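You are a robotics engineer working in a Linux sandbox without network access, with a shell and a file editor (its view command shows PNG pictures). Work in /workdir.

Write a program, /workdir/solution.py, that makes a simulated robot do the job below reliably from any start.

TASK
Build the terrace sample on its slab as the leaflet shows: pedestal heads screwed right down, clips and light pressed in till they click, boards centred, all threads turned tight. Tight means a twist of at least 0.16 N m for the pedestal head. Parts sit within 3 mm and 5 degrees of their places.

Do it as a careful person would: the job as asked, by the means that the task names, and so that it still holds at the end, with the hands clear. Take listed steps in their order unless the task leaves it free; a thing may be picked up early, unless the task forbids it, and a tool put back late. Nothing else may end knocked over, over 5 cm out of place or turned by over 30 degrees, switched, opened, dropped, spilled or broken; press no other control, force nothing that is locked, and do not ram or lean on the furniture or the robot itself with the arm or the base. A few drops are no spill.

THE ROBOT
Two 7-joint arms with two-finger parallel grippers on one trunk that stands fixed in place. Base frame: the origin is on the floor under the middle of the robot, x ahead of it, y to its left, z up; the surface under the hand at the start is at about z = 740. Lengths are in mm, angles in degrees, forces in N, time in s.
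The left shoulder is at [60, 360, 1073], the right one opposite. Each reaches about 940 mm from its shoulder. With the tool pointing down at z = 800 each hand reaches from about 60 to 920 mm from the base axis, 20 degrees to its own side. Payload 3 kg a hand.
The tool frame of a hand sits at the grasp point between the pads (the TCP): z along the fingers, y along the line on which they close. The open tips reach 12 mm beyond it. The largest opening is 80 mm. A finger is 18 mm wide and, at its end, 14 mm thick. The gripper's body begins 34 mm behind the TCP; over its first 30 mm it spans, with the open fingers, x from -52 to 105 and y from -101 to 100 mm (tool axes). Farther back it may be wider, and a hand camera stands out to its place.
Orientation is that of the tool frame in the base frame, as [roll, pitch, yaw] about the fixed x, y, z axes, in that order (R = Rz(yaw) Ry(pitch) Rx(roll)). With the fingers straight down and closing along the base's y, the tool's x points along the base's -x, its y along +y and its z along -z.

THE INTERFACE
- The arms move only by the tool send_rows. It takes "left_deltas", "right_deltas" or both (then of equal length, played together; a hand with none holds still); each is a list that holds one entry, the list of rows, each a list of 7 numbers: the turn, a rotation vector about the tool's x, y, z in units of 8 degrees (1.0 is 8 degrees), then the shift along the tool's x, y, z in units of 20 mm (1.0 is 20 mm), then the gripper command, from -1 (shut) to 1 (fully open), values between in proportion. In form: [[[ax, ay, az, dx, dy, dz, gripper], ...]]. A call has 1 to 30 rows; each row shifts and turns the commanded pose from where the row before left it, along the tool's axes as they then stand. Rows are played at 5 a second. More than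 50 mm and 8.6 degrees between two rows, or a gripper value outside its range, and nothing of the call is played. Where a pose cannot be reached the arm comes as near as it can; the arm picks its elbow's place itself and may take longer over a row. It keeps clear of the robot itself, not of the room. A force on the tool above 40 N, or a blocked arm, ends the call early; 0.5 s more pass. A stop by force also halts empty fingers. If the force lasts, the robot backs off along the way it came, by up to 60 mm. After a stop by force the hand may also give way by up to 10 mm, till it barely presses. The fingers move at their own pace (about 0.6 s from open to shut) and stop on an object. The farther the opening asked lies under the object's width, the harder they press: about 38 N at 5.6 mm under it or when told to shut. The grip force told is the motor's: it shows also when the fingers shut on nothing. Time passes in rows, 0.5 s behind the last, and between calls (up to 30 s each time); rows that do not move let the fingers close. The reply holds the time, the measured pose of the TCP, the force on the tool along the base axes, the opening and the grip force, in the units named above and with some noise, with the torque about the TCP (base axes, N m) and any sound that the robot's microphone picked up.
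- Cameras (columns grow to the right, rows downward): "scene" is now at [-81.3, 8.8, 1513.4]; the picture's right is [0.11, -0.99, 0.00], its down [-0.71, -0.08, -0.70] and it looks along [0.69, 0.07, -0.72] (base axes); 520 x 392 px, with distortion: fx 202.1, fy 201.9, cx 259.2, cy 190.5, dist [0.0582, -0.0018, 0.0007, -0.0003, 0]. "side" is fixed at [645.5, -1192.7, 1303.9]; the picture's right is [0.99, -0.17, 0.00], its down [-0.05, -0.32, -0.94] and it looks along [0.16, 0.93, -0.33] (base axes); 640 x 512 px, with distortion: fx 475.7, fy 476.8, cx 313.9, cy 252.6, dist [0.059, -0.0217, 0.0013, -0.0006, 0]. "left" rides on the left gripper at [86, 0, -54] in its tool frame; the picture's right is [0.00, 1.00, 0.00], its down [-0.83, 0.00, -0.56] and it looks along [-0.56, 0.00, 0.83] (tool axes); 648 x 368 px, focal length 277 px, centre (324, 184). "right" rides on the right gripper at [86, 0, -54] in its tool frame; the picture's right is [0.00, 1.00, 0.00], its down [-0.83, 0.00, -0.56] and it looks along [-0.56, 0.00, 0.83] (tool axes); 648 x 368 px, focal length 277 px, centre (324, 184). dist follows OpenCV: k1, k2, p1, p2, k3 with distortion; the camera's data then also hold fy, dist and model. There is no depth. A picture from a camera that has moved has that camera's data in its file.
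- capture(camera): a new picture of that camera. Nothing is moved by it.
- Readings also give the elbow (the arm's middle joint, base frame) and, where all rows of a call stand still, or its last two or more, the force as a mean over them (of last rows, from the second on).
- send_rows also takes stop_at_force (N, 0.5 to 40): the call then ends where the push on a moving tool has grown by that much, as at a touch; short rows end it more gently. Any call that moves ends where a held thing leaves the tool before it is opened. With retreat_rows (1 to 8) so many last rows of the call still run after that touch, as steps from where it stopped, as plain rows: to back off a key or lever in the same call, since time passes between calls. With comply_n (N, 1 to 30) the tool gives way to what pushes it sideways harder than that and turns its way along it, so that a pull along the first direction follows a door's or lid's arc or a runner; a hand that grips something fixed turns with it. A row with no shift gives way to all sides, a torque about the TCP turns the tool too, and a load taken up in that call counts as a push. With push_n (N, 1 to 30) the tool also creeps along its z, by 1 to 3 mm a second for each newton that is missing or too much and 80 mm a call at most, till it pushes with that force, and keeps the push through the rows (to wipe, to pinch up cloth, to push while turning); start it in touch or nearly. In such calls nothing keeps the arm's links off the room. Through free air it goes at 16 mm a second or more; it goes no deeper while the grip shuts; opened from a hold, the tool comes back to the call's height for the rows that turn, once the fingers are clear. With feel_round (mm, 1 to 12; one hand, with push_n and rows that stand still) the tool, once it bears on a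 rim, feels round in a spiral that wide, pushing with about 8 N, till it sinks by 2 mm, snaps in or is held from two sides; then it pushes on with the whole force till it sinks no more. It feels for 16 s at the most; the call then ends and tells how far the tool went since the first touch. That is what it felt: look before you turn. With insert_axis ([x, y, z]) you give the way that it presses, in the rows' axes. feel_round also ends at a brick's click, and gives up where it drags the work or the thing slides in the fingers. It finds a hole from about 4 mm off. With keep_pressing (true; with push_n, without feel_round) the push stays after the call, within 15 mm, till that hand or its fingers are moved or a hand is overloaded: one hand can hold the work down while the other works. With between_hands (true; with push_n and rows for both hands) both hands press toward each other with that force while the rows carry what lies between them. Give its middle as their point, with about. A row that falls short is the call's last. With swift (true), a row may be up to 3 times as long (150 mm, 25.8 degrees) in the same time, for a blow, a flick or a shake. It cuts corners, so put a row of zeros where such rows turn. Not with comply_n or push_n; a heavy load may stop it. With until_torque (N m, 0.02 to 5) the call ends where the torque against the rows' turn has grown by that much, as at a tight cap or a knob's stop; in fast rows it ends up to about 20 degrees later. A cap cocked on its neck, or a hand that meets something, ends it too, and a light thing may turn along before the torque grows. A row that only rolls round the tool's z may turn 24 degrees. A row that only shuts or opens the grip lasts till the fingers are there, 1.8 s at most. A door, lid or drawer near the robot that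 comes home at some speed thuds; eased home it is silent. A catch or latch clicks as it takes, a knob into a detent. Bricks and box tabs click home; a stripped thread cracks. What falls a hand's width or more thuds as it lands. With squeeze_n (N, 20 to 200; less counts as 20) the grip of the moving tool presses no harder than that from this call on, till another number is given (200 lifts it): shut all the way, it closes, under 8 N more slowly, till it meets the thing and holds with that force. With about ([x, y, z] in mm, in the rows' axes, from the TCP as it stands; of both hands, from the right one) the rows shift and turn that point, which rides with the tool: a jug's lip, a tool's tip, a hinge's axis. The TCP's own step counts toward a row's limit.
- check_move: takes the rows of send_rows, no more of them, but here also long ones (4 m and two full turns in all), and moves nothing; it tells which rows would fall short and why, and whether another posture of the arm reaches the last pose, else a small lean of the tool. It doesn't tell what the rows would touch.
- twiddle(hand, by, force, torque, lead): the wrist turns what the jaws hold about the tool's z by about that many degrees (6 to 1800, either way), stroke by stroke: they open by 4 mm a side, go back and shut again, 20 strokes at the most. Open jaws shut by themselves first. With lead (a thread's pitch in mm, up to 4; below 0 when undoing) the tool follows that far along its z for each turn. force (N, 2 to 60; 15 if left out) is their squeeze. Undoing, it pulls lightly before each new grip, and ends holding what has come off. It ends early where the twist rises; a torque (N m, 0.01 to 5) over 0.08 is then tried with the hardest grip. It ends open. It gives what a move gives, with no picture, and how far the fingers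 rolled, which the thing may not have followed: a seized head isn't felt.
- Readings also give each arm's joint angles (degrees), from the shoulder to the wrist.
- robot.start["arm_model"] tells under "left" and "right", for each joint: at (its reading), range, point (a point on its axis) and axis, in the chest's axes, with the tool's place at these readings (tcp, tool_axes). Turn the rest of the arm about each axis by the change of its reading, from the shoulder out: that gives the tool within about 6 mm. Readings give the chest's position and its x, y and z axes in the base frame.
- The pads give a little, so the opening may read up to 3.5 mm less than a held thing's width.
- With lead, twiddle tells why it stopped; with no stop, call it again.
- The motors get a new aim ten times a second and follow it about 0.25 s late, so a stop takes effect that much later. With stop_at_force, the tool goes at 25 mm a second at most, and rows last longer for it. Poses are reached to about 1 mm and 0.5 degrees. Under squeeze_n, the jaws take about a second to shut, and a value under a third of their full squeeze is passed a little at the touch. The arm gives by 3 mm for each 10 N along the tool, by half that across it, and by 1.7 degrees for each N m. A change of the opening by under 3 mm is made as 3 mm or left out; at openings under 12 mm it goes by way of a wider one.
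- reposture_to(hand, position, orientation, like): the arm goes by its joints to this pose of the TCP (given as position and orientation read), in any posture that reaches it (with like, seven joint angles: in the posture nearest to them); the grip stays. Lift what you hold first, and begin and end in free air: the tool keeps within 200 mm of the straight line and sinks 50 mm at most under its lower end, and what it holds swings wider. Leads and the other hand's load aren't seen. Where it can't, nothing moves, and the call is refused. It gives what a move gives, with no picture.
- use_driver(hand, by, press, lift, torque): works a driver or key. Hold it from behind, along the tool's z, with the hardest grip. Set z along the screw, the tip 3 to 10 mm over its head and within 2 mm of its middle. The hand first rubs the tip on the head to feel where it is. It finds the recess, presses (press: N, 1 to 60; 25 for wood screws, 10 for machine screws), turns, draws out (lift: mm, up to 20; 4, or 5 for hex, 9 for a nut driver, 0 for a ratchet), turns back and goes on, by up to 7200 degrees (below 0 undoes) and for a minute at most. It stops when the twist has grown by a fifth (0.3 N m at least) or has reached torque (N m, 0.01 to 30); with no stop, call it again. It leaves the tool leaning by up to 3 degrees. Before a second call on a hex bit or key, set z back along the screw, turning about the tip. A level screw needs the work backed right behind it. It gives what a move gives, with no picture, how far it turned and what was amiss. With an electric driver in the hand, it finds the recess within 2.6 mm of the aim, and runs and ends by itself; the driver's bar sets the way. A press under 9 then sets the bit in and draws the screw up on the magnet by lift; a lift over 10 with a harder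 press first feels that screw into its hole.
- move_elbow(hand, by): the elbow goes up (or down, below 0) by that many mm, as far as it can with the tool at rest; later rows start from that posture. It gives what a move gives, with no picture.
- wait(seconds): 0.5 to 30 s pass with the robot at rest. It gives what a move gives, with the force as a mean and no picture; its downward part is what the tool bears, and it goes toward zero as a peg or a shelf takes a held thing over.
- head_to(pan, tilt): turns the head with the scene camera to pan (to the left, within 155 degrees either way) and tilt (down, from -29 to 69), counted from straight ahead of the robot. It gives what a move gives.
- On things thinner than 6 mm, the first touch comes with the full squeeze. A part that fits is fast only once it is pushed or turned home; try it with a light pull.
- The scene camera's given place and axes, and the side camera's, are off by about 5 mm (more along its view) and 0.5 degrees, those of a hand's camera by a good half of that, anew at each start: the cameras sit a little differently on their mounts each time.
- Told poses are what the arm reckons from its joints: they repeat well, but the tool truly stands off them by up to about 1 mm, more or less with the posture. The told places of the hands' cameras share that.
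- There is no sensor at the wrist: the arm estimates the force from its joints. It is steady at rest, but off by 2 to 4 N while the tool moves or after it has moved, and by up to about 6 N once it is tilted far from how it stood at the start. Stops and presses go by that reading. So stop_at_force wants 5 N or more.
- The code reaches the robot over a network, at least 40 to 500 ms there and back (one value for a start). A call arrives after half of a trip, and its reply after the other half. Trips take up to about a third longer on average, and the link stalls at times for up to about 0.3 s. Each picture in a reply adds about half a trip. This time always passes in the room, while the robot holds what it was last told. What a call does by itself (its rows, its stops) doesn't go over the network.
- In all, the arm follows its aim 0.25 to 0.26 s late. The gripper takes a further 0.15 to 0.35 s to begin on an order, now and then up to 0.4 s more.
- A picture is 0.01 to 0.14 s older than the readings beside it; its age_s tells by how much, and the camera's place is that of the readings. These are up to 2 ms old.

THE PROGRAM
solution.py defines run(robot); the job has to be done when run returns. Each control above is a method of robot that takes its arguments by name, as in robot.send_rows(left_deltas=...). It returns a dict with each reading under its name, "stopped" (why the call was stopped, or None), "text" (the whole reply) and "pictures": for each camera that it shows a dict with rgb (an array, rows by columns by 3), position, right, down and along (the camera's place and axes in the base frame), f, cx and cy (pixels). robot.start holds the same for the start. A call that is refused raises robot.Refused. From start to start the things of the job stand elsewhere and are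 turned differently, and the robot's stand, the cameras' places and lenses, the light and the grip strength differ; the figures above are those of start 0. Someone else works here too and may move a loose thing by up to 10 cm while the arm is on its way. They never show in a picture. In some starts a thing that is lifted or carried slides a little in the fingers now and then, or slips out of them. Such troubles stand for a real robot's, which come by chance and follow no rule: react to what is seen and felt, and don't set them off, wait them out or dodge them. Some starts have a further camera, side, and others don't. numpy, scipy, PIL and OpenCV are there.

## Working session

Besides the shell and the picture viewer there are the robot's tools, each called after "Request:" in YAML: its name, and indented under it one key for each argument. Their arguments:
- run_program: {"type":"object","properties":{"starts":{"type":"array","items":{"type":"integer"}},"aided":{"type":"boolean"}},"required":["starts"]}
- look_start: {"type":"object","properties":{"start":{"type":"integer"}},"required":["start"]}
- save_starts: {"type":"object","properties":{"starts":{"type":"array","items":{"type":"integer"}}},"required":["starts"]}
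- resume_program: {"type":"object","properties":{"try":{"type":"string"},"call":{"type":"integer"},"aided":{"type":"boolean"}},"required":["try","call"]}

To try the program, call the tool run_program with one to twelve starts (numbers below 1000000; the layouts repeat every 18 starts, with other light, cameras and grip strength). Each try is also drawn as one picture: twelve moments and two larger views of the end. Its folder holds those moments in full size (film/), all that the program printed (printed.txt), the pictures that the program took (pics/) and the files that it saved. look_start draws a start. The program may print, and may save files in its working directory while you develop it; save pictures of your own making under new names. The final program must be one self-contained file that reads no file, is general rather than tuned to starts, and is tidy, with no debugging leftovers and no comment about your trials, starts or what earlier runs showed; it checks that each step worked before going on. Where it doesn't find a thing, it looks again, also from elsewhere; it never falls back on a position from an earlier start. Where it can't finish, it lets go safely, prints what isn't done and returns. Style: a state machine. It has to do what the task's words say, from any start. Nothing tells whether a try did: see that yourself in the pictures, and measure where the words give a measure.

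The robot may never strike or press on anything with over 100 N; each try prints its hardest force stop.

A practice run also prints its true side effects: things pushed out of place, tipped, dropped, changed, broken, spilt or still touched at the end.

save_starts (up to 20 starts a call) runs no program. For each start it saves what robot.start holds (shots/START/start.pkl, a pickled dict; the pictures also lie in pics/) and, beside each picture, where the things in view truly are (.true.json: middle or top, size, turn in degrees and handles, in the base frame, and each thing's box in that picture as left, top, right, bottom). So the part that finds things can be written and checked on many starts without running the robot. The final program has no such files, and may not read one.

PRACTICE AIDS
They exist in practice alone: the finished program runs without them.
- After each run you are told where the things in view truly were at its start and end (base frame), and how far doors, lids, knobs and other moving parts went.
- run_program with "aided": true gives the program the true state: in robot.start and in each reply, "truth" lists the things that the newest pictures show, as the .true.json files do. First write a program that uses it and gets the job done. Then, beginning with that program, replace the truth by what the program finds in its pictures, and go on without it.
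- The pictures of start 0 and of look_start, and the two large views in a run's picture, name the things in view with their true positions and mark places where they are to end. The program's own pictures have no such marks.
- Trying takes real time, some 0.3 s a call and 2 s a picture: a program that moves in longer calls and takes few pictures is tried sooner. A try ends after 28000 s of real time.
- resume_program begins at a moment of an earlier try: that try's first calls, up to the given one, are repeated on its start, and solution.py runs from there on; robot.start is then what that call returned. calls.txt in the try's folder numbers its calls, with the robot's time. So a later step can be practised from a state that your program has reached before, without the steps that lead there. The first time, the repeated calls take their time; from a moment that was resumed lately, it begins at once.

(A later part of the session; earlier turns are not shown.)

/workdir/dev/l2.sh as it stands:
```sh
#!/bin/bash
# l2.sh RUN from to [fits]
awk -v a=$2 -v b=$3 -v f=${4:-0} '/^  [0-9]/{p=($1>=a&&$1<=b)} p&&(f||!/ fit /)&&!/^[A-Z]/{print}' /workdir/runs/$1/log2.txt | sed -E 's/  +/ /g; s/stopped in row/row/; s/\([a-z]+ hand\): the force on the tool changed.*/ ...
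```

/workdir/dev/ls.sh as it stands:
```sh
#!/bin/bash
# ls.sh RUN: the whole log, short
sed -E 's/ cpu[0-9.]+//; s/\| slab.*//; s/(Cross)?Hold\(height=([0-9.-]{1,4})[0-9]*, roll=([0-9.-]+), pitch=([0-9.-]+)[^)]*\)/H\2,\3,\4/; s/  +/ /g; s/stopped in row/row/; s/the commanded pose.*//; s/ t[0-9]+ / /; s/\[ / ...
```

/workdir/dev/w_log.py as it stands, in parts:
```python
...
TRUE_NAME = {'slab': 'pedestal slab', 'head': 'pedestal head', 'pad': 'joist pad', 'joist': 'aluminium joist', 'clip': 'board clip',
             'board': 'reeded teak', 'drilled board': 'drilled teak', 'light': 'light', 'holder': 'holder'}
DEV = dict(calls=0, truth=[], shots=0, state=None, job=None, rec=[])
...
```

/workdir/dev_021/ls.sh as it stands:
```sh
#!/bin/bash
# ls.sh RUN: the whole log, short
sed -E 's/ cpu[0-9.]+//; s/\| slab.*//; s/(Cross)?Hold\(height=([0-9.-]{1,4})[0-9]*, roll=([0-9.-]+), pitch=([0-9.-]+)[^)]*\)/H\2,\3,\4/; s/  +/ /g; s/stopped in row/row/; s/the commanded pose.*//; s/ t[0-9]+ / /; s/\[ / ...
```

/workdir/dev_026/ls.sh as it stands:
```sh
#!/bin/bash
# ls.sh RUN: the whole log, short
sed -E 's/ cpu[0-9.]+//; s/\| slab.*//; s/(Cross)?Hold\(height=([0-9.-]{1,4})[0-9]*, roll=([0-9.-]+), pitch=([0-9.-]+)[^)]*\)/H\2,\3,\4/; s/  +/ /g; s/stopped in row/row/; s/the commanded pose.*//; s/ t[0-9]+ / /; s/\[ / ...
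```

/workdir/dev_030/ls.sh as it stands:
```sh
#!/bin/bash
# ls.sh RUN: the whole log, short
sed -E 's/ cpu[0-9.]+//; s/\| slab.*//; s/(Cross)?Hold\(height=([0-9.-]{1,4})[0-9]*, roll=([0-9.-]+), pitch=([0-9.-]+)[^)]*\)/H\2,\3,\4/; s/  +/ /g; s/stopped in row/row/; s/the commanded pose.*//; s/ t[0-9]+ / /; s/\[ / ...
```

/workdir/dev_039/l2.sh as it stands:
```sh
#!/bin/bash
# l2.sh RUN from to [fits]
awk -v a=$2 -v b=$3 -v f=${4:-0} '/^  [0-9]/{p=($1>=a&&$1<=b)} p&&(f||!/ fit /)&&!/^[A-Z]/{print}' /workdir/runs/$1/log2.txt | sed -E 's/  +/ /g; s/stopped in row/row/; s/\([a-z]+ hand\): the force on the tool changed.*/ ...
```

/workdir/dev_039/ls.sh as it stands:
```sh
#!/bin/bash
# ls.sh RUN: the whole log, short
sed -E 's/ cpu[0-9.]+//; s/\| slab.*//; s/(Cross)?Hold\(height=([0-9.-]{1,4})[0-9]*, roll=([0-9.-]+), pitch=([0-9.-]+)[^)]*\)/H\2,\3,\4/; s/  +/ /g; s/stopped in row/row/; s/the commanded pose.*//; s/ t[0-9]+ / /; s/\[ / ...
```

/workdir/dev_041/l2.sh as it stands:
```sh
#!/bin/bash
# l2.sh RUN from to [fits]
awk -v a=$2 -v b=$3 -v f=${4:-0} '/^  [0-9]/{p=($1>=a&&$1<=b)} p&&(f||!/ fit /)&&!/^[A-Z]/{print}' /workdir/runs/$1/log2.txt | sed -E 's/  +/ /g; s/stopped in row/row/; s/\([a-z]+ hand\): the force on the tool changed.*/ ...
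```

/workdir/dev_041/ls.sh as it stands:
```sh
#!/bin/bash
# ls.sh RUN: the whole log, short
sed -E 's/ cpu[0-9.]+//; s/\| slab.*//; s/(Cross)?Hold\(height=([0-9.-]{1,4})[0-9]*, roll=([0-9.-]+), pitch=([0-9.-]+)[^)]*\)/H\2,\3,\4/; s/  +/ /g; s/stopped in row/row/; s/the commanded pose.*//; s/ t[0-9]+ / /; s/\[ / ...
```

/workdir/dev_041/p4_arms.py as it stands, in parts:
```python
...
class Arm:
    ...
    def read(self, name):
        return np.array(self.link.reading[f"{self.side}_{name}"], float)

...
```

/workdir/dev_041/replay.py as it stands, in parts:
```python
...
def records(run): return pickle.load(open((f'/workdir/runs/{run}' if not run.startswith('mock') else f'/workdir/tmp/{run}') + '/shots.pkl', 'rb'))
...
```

```bash
cd /workdir && dev/ls.sh 043_start241 | sed -E 's/inhand/ih/; s/drilled board/DB/' | cut -c1-135 | head -62
```

```text
[509] CHOOSE>SIGHT seat16 left board [571.1 381.7 739.8] H8,0.0,0.0 turn 0 cost 5 
[509] SIGHT>GRASP board [577.7 375.7 739.6] (no truth)
GRASP: the board has been moved
[511] GRASP>RECOVER board [577.7 375.7 739.6] (no truth) 
[515] CHOOSE>SIGHT seat16 left board [672.6 392. 739.6] H8,0.0,0.0 turn 0 cost 6 
[515] SIGHT>GRASP board [672.9 392.3 739.4] (no truth)
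 ! practice flip
[523] CARRY>TURN_OVER board [669.3 76.8 903.2] (no truth) ih [0.5 -0.1 20.9] [0.1 0.4 -0.2] 
[525] TURN_OVER>CARRY
 ! practice lay
[541] CHOOSE>SIGHT seat16 right board [795.5 -220.6 739.9] H8,0,-12 turn 0 cost 18 
 ~ 544 move_elbow [559.5, -450.5, 999.8] [87, 12, -98, 132, 16, 51, -22] 
 ~ 545 reposture_to [559.8, -450.9, 999.4] [-34, -2, 24, 132, 1, 50, -11] 
[541] SIGHT>GRASP board [795.9 -220.3 739.7] (no truth)
GRASP: the board has been moved
[547] GRASP>RECOVER board [795.9 -220.3 739.7] (no truth) 
[551] CHOOSE>SIGHT seat16 right board [795.9 -220.3 739.7] H8,0,-12 turn 0 cost 48 
[551] SIGHT>GRASP board [796. -220.5 739.6] (no truth)
GRASP: the board has been moved
[553] GRASP>RECOVER board [796. -220.5 739.6] (no truth) 
[557] CHOOSE>SIGHT seat16 right board [796. -220.5 739.6] H8,0,-12 turn 0 cost 78 
[557] SIGHT>GRASP board [796.5 -220.4 739.5] (no truth)
[564] CARRY>TURN_OVER board [672.3 76.7 900.7] (no truth) ih [3.9 -0.6 25.9] [0.2 12.1 -0.2] 
[566] TURN_OVER>CARRY
[583] CHECK>CHOOSE board [750.7 70.4 834.3] (no truth) 
[592] CHOOSE>SIGHT seat17 left board [578. 375.9 739.5] H13,0.0,0.0 turn 0 cost 23 
[592] SIGHT>GRASP board [577.6 375.6 739.3] (no truth)
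GRASP: the board has been moved
[594] GRASP>RECOVER board [577.6 375.6 739.3] (no truth) 
[598] CHOOSE>SIGHT seat17 left board [577.6 375.6 739.3] H8,0,12 turn 0 cost 50 
[598] SIGHT>GRASP board [577.3 375.6 739.2] (no truth)
[605] CARRY>TURN_OVER board [697.5 74.3 903.1] err [-0.6 -0.7 -0.5] dyaw -0.9 tilt 0.4/180 ih [-3.7 -0.2 24.1] [0.2 -11.6 0.4] 
[608] TURN_OVER>CARRY
[625] CHECK>CHOOSE board [619.8 81.3 835.2] err [-0.2 -0.7 -0.4] dyaw 0.1 tilt 0.0/0 
[627] CHOOSE>SIGHT seat18 left DB [756.4 366.7 739.5] H13,0.0,0.0 turn 0 cost 17 
[627] SIGHT>GRASP DB [756.3 366.9 739.3] err [0.3 -1.1 -0.2] dyaw -0.2 tilt 0.0/0
 ! practice flip
[636] CARRY>TURN_OVER DB [605.5 81.8 904.4] err [-0.6 -2.3 -1.2] dyaw -0.1 tilt 0.5/0 ih [-0.9 -0.1 26.5] [-0.1 0.4 0. ] 
[638] TURN_OVER>CARRY
 ! practice lay
[654] CHOOSE>SIGHT seat18 right DB [795.5 -220.6 739.9] H13,0.0,0.0 turn 0 cost 15 
[654] SIGHT>GRASP DB [795.5 -220.3 739.8] err [0.5 -0.3 0.2] dyaw -0.0 tilt 0.0/180
GRASP: the DB has been moved
[656] GRASP>RECOVER DB [795.5 -220.3 739.8] err [0.5 -0.3 0.2] dyaw -0.0 tilt 0.0/180 
[660] CHOOSE>SIGHT seat18 right DB [795.5 -220.3 739.8] H13,0.0,0.0 turn 0 cost 45 
[660] SIGHT>GRASP DB [795.4 -220.3 739.7] err [0.4 -0.3 0.2] dyaw -0.0 tilt 0.0/180
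GRASP: the DB has been moved
[662] GRASP>RECOVER DB [795.4 -220.3 739.7] err [0.4 -0.3 0.2] dyaw -0.0 tilt 0.0/180 
[666] CHOOSE>SIGHT seat18 right DB [795.4 -220.3 739.7] H13,0.0,0.0 turn 0 cost 75 
[666] SIGHT>GRASP DB [795.3 -220.1 739.6] err [0.3 -0.1 0.1] dyaw -0.0 tilt 0.0/180
[673] CARRY>TURN_OVER DB [606.5 83.5 905.5] err [0.6 0.5 -1.1] dyaw -0.2 tilt 0.7/180 ih [-0. -0.5 24.9] [-0.6 0.1 -0.2] 
[675] TURN_OVER>CARRY
CARRY: the slab can't be made out
[683] CARRY>RECOVER DB [622.2 105.1 956. ] err [1.2 -1. -1.6] dyaw -0.4 tilt 0.5/1 ih [-30.7 0.2 28.6] [-0. 0.4 -0.2] 
CARRY: the slab can't be made out
[689] CARRY>RECOVER DB [623.6 103.6 956.8] err [1.8 -1.4 -0.8] dyaw 0.1 tilt 0.7/1 ih [-31.4 -0.1 28.6] [0.1 0.5 -0.2] 
[704] CHOOSE>SIGHT seat18 left DB [756.3 366.9 739.3] H13,0.0,0.0 turn 0 cost 107 
[704] SIGHT>GRASP DB [756.7 369.3 739.1] err [-0.3 -0.7 -0.4] dyaw -0.2 tilt 0.0/0
CARRY: the slab can't be made out
[711] CARRY>RECOVER DB [596.5 117.3 959. ] err [0.6 -0.7 -1.6] dyaw 0.2 tilt 0.3/0 ih [-1. 0.2 26.6] [0.2 0.2 0.1] 
CARRY: the slab can't be made out
[717] CARRY>RECOVER DB [596.7 116. 957.9] err [0.8 -1.9 -2.7] dyaw 0.0 tilt 0.3/1 ih [-1.5 0. 27.2] [0.1 0.2 0.1] 
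```

```bash
cd /workdir && python3 - <<'E'
exec(open('/workdir/dev/replay.py').read())
R=records('043_start241'); ims=[]
for r in R:
    t=[(np.int32(t['centre']).tolist(),round(t['yaw'])) for t in r['truth'] if 'reeded' in t['name']]
    if 575<=r['call']<=690: print(r['call'],r['state'],r['side'],t)
E
dev/l2.sh 043_start241 574 593
```

```text
577 CARRY left []
585 CHECK left []
592 CHECK left []
594 SIGHT left []
596 GRASP left []
600 SIGHT left []
608 CARRY left [([698, 75, 914], -95), ([751, 71, 846], -95)]
619 CARRY right [([697, 75, 913], 85), ([751, 71, 846], -95)]
627 CHECK right [([620, 82, 846], 85), ([751, 71, 846], -95)]
630 SIGHT left [([620, 82, 846], 85), ([751, 71, 846], -95)]
632 GRASP left [([620, 82, 846], 85), ([751, 71, 846], -95)]
638 CARRY left [([620, 82, 846], 85), ([751, 71, 846], -95)]
648 CARRY right [([620, 82, 846], 85), ([751, 71, 846], -95)]
656 SIGHT right [([619, 81, 846], 85), ([721, 63, 846], -72)]
658 GRASP right [([619, 81, 846], 85), ([721, 63, 846], -72)]
662 SIGHT right [([619, 81, 846], 85), ([721, 63, 846], -72)]
664 GRASP right [([619, 81, 846], 85), ([721, 63, 846], -72)]
668 SIGHT right [([619, 81, 846], 85), ([721, 63, 846], -72)]
675 CARRY right [([619, 81, 846], 85), ([721, 63, 846], -72)]
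685 CARRY left [([619, 81, 846], 85), ([721, 63, 846], -72)]
687 CARRY left [([619, 81, 846], 85), ([721, 63, 846], -72)]
 574 TURN_OVER t935.0 r n12 [450.4, -479.4, 999.6] [179.7, -0.2, 179.8] F[-0.6, -0.7, -0.2] Tz0.08 w79.6 J[-143, 31, 126, 148, -30, 55, 6] 
 575 CARRY t935.8 l n1 [673.7, 94.7, 989.1] [-89.6, 0.2, -168.2] F[-0.8, 4.1, -0.5] Tz-0.09 w57.6 J[19, 29, -13, 114, 110, 83, -53] 
 576 CARRY t941.6 l n26 [674.1, 111.5, 924.6] [-179.8, -0.2, 83.7] F[-0.5, 1.2, -0.8] Tz-0.06 w57.6 J[50, 33, -32, 99, 21, 54, -87] 
 578 LOWER t943.2 l n3 [753.1, 104.0, 905.6] [-179.7, 0.1, 84.2] F[-0.3, 0.0, 0.0] Tz-0.02 w57.6 J[41, 49, -30, 76, 25, 62, -88] 
 579 LOWER t944.5 l n3 [753.8, 103.8, 878.6] [-179.7, 0.1, 84.2] F[0.5, -0.2, 0.0] Tz-0.09 w57.6 J[40, 51, -28, 76, 26, 60, -88] 
 580 LOWER t946.7 l n8 [753.7, 104.1, 857.3] [-179.8, 0.1, 84.5] F[-2.9, 0.0, 4.4] Tz-0.05 w57.6 J[40, 52, -28, 76, 26, 58, -88] 
 581 RELEASE t948.3 l n1 [753.6, 104.3, 858.8] [-179.7, 0.0, 84.5] F[-1.2, 0.9, -0.3] Tz0.03 w57.6 J[40, 52, -28, 76, 26, 58, -88] 
 582 RELEASE t950.3 l n1 [754.0, 104.4, 858.2] [-179.8, 0.0, 84.5] F[-1.2, -0.8, 0.8] Tz-0.06 w63.6 J[40, 52, -28, 76, 26, 58, -88] 
 583 RELEASE t951.3 l n2 [754.0, 105.1, 893.9] [-179.8, 0.1, 84.5] F[-0.3, 0.3, 0.0] Tz-0.05 w63.6 J[41, 50, -30, 76, 26, 61, -88] 
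 584 CHECK t953.0 l n5 [757.8, 130.8, 1006.2] [-179.5, 0.2, 84.6] F[0.4, 0.1, -0.4] Tz0.01 w63.6 J[39, 42, -31, 72, 21, 72, -87] 
 586 CHECK t955.2 l n6 [764.1, 206.9, 879.9] [179.9, 0.1, 84.5] F[-1.7, -0.5, 2.9] Tz0.03 w0.0 J[36, 48, -31, 83, 27, 57, -97] 
 587 CHECK t956.9 l n5 [764.3, 206.5, 855.3] [179.9, 0.1, 84.5] F[1.1, 0.8, 0.9] Tz0.04 w0.0 J[35, 50, -30, 83, 28, 55, -98] 
 588 CHECK t958.5 l n5 [763.8, 201.7, 854.3] [179.9, 0.1, 84.5] F[0.4, 2.6, 1.1] Tz0.01 w0.0 J[35, 50, -30, 83, 28, 55, -97] 
 589 CHECK t959.9 l n4 [763.8, 199.0, 854.8] [179.9, 0.1, 84.5] F[-0.3, 2.5, 0.7] Tz-0.01 w0.0 J[35, 50, -30, 82, 27, 55, -97] 
 590 CHECK t961.6 l n5 [764.2, 206.9, 894.6] [180.0, 0.1, 84.5] F[0.1, -0.8, -0.5] Tz0.01 w0.0 J[35, 46, -30, 83, 25, 58, -96] 
 591 CHECK t964.4 l n11 [600.2, 115.8, 989.4] [179.7, 0.3, 155.5] F[-1.6, -0.4, -0.1] Tz-0.02 w63.6 J[74, 20, -54, 114, 20, 55, -13] 
 593 SIGHT t967.4 l n10 [576.9, 435.8, 910.7] [179.9, 0.0, 91.6] F[-0.3, 0.7, -0.7] Tz-0.01 w63.6 J[42, 15, -50, 132, 18, 39, -110] 
```

```bash
cd /workdir && dev/l2.sh 043_start241 645 657; python3 - <<'E'
exec(open('/workdir/dev/replay.py').read())
R=records('043_start241')
ims=[cv2.imdecode(np.frombuffer(r['pic']['rgb'],np.uint8),1)[::-1,::-1,::-1] for r in R if r['call'] in (648,656,685,687)]
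cv2.imwrite('tmp/v.png',np.vstack([np.hstack(ims[:2]),np.hstack(ims[2:])]))
E
```

```text
 645 TURN_OVER t1059.5 l n4 [684.9, 146.2, 990.3] [-89.8, -0.1, 179.9] F[-1.6, 3.7, 0.6] Tz0.25 w79.6 J[-2, 35, 3, 103, 89, 88, -48] 
 646 TURN_OVER t1062.4 l n11 [450.0, 479.9, 1000.1] [-179.9, 0.0, -180.0] F[-0.1, -0.4, 0.7] Tz-0.02 w79.6 J[-10, -19, -7, 150, -3, 49, -15] 
 647 CARRY t1067.7 r n23 [602.4, 55.0, 928.9] [179.9, -0.3, -95.0] F[0.8, 0.5, 0.3] Tz0.05 w57.6 J[30, 32, 8, 94, -6, 54, -44] 
 649 LOWER t1071.0 r n12 [765.3, -218.7, 814.5] [-179.5, 0.5, 179.7] F[-2.0, -1.4, -0.2] Tz0.0 w57.6 J[19, 49, -10, 84, 9, 47, 7] 
 650 LOWER t1072.2 r n3 [765.3, -218.8, 787.4] [-179.4, 0.4, 179.8] F[-0.6, 0.1, 0.0] Tz0.1 w57.6 J[19, 52, -9, 83, 9, 46, 7] 
 651 LOWER t1074.5 r n8 [766.8, -220.0, 767.1] [-179.5, 0.5, 179.8] F[0.0, 1.1, 3.1] Tz0.31 w57.6 J[18, 55, -9, 82, 10, 44, 7] 
 652 RELEASE t1075.3 r n1 [766.3, -220.1, 767.2] [-179.4, 0.5, 179.8] F[1.2, 0.5, -1.3] Tz0.27 w57.6 J[18, 54, -9, 82, 9, 44, 7] 
 653 RELEASE t1077.5 r n1 [766.2, -220.0, 767.8] [-179.4, 0.5, 179.8] F[0.6, -0.2, -0.8] Tz0.24 w63.6 J[18, 54, -9, 82, 9, 44, 7] 
 654 RELEASE t1078.5 r n2 [765.7, -219.9, 802.4] [-179.4, 0.5, 179.8] F[1.2, -2.0, -0.9] Tz0.05 w63.6 J[19, 50, -9, 84, 9, 46, 7] 
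 655 SIGHT t1080.4 r n6 [733.9, -220.3, 911.0] [-179.9, 0.2, -179.7] F[-0.9, -1.8, 1.5] Tz0.02 w63.6 J[22, 35, -12, 94, 8, 52, 7] 
 657 GRASP t1082.3 r n5 [794.6, -219.9, 784.8] [180.0, 0.4, -179.7] F[-0.7, -0.9, 0.3] Tz0.14 w63.6 J[17, 58, -9, 72, 10, 50, 6] 
```

View /workdir/tmp/v.png

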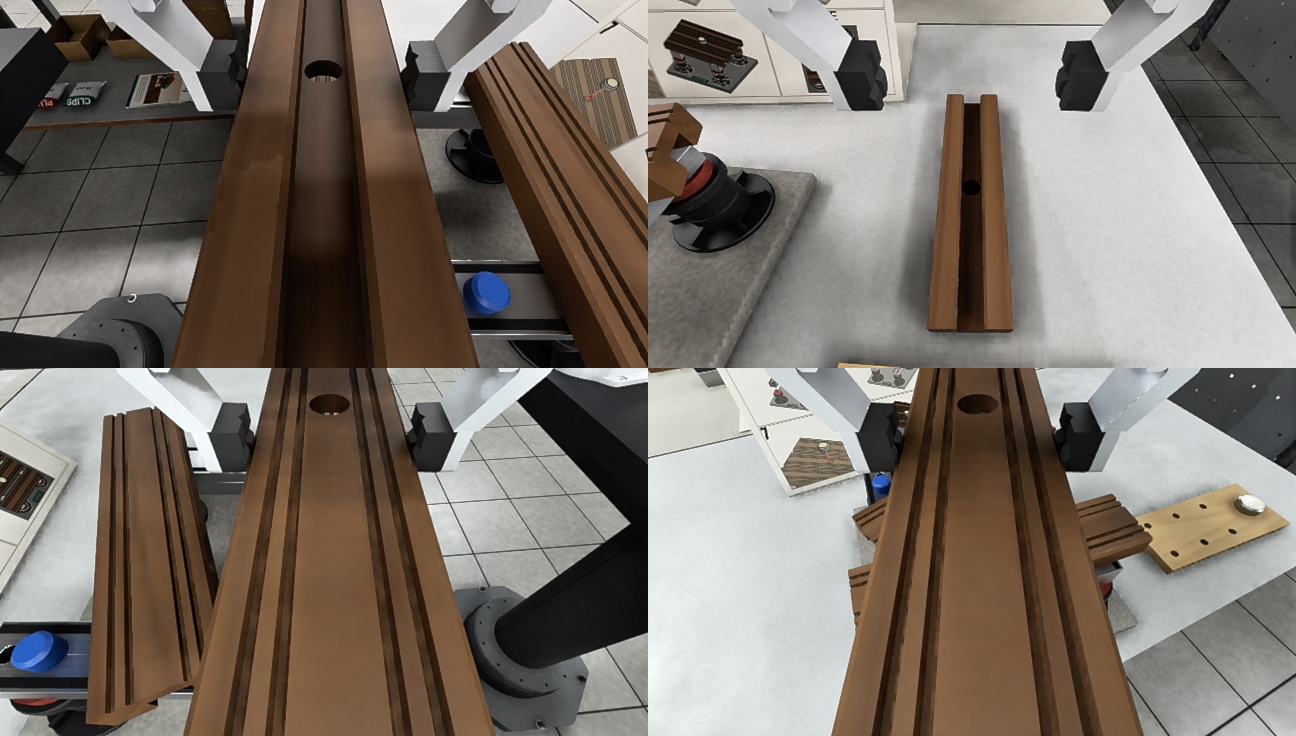

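```bash
cd /workdir && ls && wc -l dev/*.py && cat dev/build.py && cat dev/ed.py && cat dev/w_log.py
```

```text
dev
dev_012
dev_013
dev_021
dev_026
dev_030
dev_039
dev_041
pics
runs
shots
solution.py
solution_036.py
solution_039.py
solution_041.py
start0
tmp
    17 dev/audit.py
    12 dev/build.py
    14 dev/dbg.py
    13 dev/e1.py
    34 dev/e2.py
    28 dev/e3.py
    19 dev/e4.py
    18 dev/e5.py
    19 dev/e6.py
    56 dev/e7.py
    68 dev/e8.py
     5 dev/ed.py
     9 dev/ends.py
    25 dev/fallen_test.py
    17 dev/geo.py
    23 dev/jobload.py
    63 dev/lib0.py
    72 dev/lib1.py
   105 dev/mock.py
    11 dev/mont.py
    86 dev/p1_geometry.py
   224 dev/p2_parts.py
   310 dev/p3_vision.py
   197 dev/p4_arms.py
   274 dev/p5_world.py
   790 dev/p6_job.py
    18 dev/replay.py
     7 dev/show.py
    82 dev/vis0.py
   151 dev/w_log.py
  2767 total
import os, sys, glob, pickle, zlib, base64
# build.py final | dev [STOP expression] | resume RUN CALL STATE [STOP expression]
src = ''.join(open(f).read() for f in sorted(glob.glob('/workdir/dev/p[0-9]_*.py')))
mode = sys.argv[1]; out = '/workdir/solution.py'
if mode != 'final':
    resume = None; rest = sys.argv[2:]
    if mode == 'resume':
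        saves = pickle.load(open(f'/workdir/runs/{rest[0]}/saves.pkl', 'rb')); key = int(rest[1]), rest[2]
        resume = base64.b64encode(zlib.compress(pickle.dumps((*key, saves[key])))).decode(); rest = rest[3:]
    src += open('/workdir/dev/w_log.py').read() + f'\nDROPS = {os.environ.get("DROPS", "{}")}\nRESUME = {resume!r}\nSTOP = lambda job, state: {rest[0] if rest else False}\n'
    if mode == 'mock': out = '/workdir/tmp/mock_solution.py'
open(out, 'w').write(src); print(out, len(src.splitlines()), 'lines')
def sub(f, old, new, count=1):
    s=open(f).read(); assert s.count(old)>=1, (f, old); open(f,'w').write(s.replace(old,new,count))
def between(f, a, b, new):
    s=open(f).read(); i=s.index(a); j=s.index(b,i); open(f,'w').write(s[:i]+new+s[j:])
G,P,V,A,W,J=[f'/workdir/dev/{n}.py' for n in('p1_geometry','p2_parts','p3_vision','p4_arms','p5_world','p6_job')]


# ================= dev wrapper =================
import sys, io, pickle, time, traceback, base64, zlib, os
np.set_printoptions(precision=1, suppress=True, linewidth=220)
KINDS = {k.name: k for k in (SLAB, BORE, *LOOSE_KINDS)}
TRUE_NAME = {'slab': 'pedestal slab', 'head': 'pedestal head', 'pad': 'joist pad', 'joist': 'aluminium joist', 'clip': 'board clip',
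             'board': 'reeded teak', 'drilled board': 'drilled teak', 'light': 'light', 'holder': 'holder'}
DEV = dict(calls=0, truth=[], shots=0, state=None, job=None, rec=[])


class Spy:
    def __init__(self, robot):
        self._r = robot; self.start = robot.start; self.Refused = robot.Refused

    def send_rows(self, **k):
        DEV['calls'] += 1
        job = DEV['job']; key = job.seats.index(job.seat) if job and job.seat else None
        if DEV['state'] == 'CARRY' and DROPS.get(key) and DROPS[key][0] > 1: DROPS[key][0] -= 1
        elif DEV['state'] == 'CARRY' and DROPS.get(key):
            side = next(n for n in k if n.endswith('deltas')); rows = k[side][0]; n = max(2, min(len(rows), round(DROPS[key].pop(0) * len(rows))))
            rows = [row[:6] + [min(1, job.plan.part.kind.opening / 40 - 0.9) if i >= n - 3 else row[6]] for i, row in enumerate(rows[:n])]
            r = self._r.send_rows(**{side: [rows]}); DEV['calls'] += 1
            r = self._r.send_rows(**{side: [[[0, 0, 0, 0, 0, 0, -1]] * 4]}); r['stopped'] = 'practice drop'
            print('    ! practice drop at', r[side[:-6] + 'position']); return r
        r = self._r.send_rows(**k)
        extra = [l[:110] for l in r['text'].split('\n') if not l.startswith(('left_', 'right_', 'chest', 'head p', 'clock', 'left joints', 'right joints', 'stops so far'))]
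        for side in ('left', 'right'):
            if side + '_deltas' in k:
                LOG2.write(f"  {DEV['calls']} {DEV['state']} t{r['clock']} {side[0]} n{len(k[side+'_deltas'][0])} {r[side+'_position']} {r[side+'_orientation']} F{r[side+'_force']} Tz{r[side+'_wrist_torque'][2]} w{r[side+'_width']} J{[round(a) for a in r[side+'_joint angles']]} {extra or ''}\n")
        if extra and not all('asked' in e or 'snap' in e for e in extra): print('    !', DEV['calls'], extra)
        return r

    def wait(self, **k):
        DEV['calls'] += 1
        return self._r.wait(**k)

    def _other(self, name, k):
        DEV['calls'] += 1
        try: r = getattr(self._r, name)(**k)
        except self.Refused as e: print('    !', name, 'refused', str(e)[:150]); raise
        h = k['hand']; print('    ~', DEV['calls'], name, r[h + '_position'], [round(a) for a in r[h + '_joint angles']], r['stopped'] or '')
        return r

    def move_elbow(self, **k): return self._other('move_elbow', k)

    def reposture_to(self, **k): return self._other('reposture_to', k)

    def capture(self, camera):
        DEV['calls'] += 1
        r = self._r.capture(camera=camera)
        DEV['truth'] = r.get('truth', [])
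        job = DEV['job']; pic = dict(r['pictures'][camera]); pic['rgb'] = cv2.imencode('.png', pic['rgb'])[1].tobytes()
        arm = job.arms[camera == 'right']
        DEV['rec'].append(dict(call=DEV['calls'], state=DEV['state'], side=camera, pic=pic, truth=DEV['truth'], mount=arm.mount, width=arm.width, tool=arm.pose,
                               seat=job.seats.index(job.seat) if job.seat else None, table=job.world.table,
                               part=job.world.parts.index(job.plan.part) if job.plan and job.plan.part in job.world.parts else None,
                               parts=[(p.kind.name, p.pose, 'arm' if isinstance(p.bearer, Arm) else 'slab' if p.bearer else None) for p in job.world.parts]))
        return r


def versus(part):
    c = [t for t in DEV['truth'] if TRUE_NAME[part.kind.name] in t['name'] and ('holder' in t['name']) == (part.kind is HOLDER)]
    if not c: return f'{part.kind.name} {part.at} (no truth)'
    s = part.skin; mid = (s.max(0) + s.min(0)) / 2
    t = min(c, key=lambda t: norm(t['centre'] - mid))
    yaw = f" dyaw {wrap(heading(part.pose[:, 0]) - t['yaw'], 90):.1f}" if part.kind.period else ''
    return f"{part.kind.name} {part.at} err {mid - t['centre']}{yaw} tilt {tilt(part.pose):.1f}/{t['tilt']}"


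class Saver(pickle.Pickler):
    def persistent_id(self, o):
        if isinstance(o, Kind): return ('kind', o.name)
        if isinstance(o, Link): return ('link', '')
        if isinstance(o, Shot): return ('none', '')
        if isinstance(o, State): return ('state', o.name)
        if isinstance(o, type) and o.__name__ in ('Arm', 'World', 'Part', 'Seat', 'Plan', 'Hold', 'CrossHold'): return ('class', o.__name__)


def save_job(job):
    f = io.BytesIO(); Saver(f).dump({k: v for k, v in job.__dict__.items()}); return f.getvalue()


def load_job(job, data):
    class Loader(pickle.Unpickler):
        def persistent_load(self, pid):
            return {'kind': lambda n: KINDS[n], 'link': lambda n: job.link, 'none': lambda n: None, 'state': lambda n: State[n], 'class': lambda n: globals()[n]}[pid[0]](pid[1])
    job.__dict__.update(Loader(io.BytesIO(data)).load())


_fit = fit
def fit(shots, part, others, slack, *a, **k):
    r = _fit(shots, part, others, slack, *a, **k)
    d = inverse(part.pose) @ r.pose
    LOG2.write(f"      fit {part.kind.name} at {part.at} moved {d[:3, 3]} {rotation_vector(d[:3, :3])} {r.count}/{r.expected}={r.share:.2f} L{r.lengthwise:.2f}\n")
    return r


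def run(robot):
    global LOG2
    out = sys.stdout; sys.stdout = open('log.txt', 'w', buffering=1); LOG2 = open('log2.txt', 'w', buffering=1)
    saves = {}
    try:
        state = State.FIND_SLAB
        if RESUME:
            DEV['calls'], name, data = pickle.loads(zlib.decompress(base64.b64decode(RESUME)))
            job = Job.__new__(Job); job.lost = None; job.visits = Counter(); job.link = Link(Spy(robot)); load_job(job, data); job.world.slab_home = job.__dict__.get('slab_home', getattr(job.world, 'slab_home', None)); state = State[DROPS.get('state', name)]
        else:
            job = Job(Spy(robot))
        DEV['job'] = job
        while state is not State.DONE:
            DEV['state'] = state.name; c0 = time.process_time()
            saves[DEV['calls'], state.name] = save_job(job)
            if STOP(job, state): break
            LOG2.write(f'{state.name}\n'); n = DEV['calls']; shots = len(DEV['rec'])
            new = job.step(state)
            line = f"[{n}] t{job.link.reading['clock']:.0f} {state.name}>{new.name} cpu{time.process_time() - c0:.1f}"
            p = job.plan
            if state is State.CHOOSE and p: line += f" seat{job.seats.index(job.seat)} {p.arm.side} {p.part.kind.name} {p.part.at} {p.hold} turn {p.turn} cost {p.cost:.0f} {f'RELAY {p.resting_place[:3, 3]} {tilt(p.resting_place):.0f}' if p.resting_place is not None else ''}"
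            elif len(DEV['rec']) > shots:
                if state is State.FIND_FALLEN and job.lost: line += ' ' + versus(job.lost)
                elif p and state not in (State.SEARCH, State.DRAG): line += ' ' + versus(p.part)
                if p and p.arm.load: line += f' inhand {p.part.local[:3, 3]} {rotation_vector((p.part.local @ pose(axes=DOWN))[:3, :3])}'
                if job.world.slab and state is not State.SIGHT: line += ' | ' + versus(job.world.slab)
            if state in (State.LOWER, State.PRESS) and p and p.arm.load: line += f" off {p.part.at - job.goal[:3, 3]} F{p.arm.read('force')}"
            if state is State.GRASP: line += f' w{p.arm.width}'
            if state is State.CALIBRATE: line += ''.join(f' {a.side} {a.mount[:3, 3]} {np.round(rotation_vector(a.mount[:3, :3]) * 10)}' for a in job.arms)
            if state in (State.SURVEY, State.SEARCH): line += ' ' + ' '.join(f'{q.kind.name}{np.int32(q.at)}' for q in job.world.parts if q.bearer is None)
            if state not in (State.RELEASE,): print(line)
            state = new
    except Exception:
        traceback.print_exc(file=sys.stdout)
    finally:
        sys.stdout.close(); sys.stdout = out; LOG2.close()
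        pickle.dump(DEV['rec'], open('shots.pkl', 'wb')); pickle.dump(saves, open('saves.pkl', 'wb'))
        lines = open('log.txt').read().splitlines()
        print(len(lines), 'log lines; last:', lines[-1][:150]); print('\n'.join(l[:120] for l in lines if l[:1].isupper())[:600])


Part.bumps = ()
_groove = World.shows_groove
def _shows(self, shot, board):
    seen = _groove(self, shot, board)
    if DROPS.get('flip', 0) > 0 and not seen and board not in DEV.setdefault('flipped', []):
        DROPS['flip'] -= 1; DEV['flipped'].append(board); print('    ! practice flip'); return True
    job = DEV['job']
    if DROPS.get('lay') and seen and board in DEV.get('flipped', []) and board not in DEV.setdefault('laid', []):
        DEV['laid'].append(board); job.plan.resting_place = job.way_back(); job.lost = board; print('    ! practice lay'); return False
    if seen and board not in DEV.setdefault('flipped', []): DEV['flipped'].append(board); DEV.setdefault('laid', []).append(board)
    return seen
World.shows_groove = _shows
```

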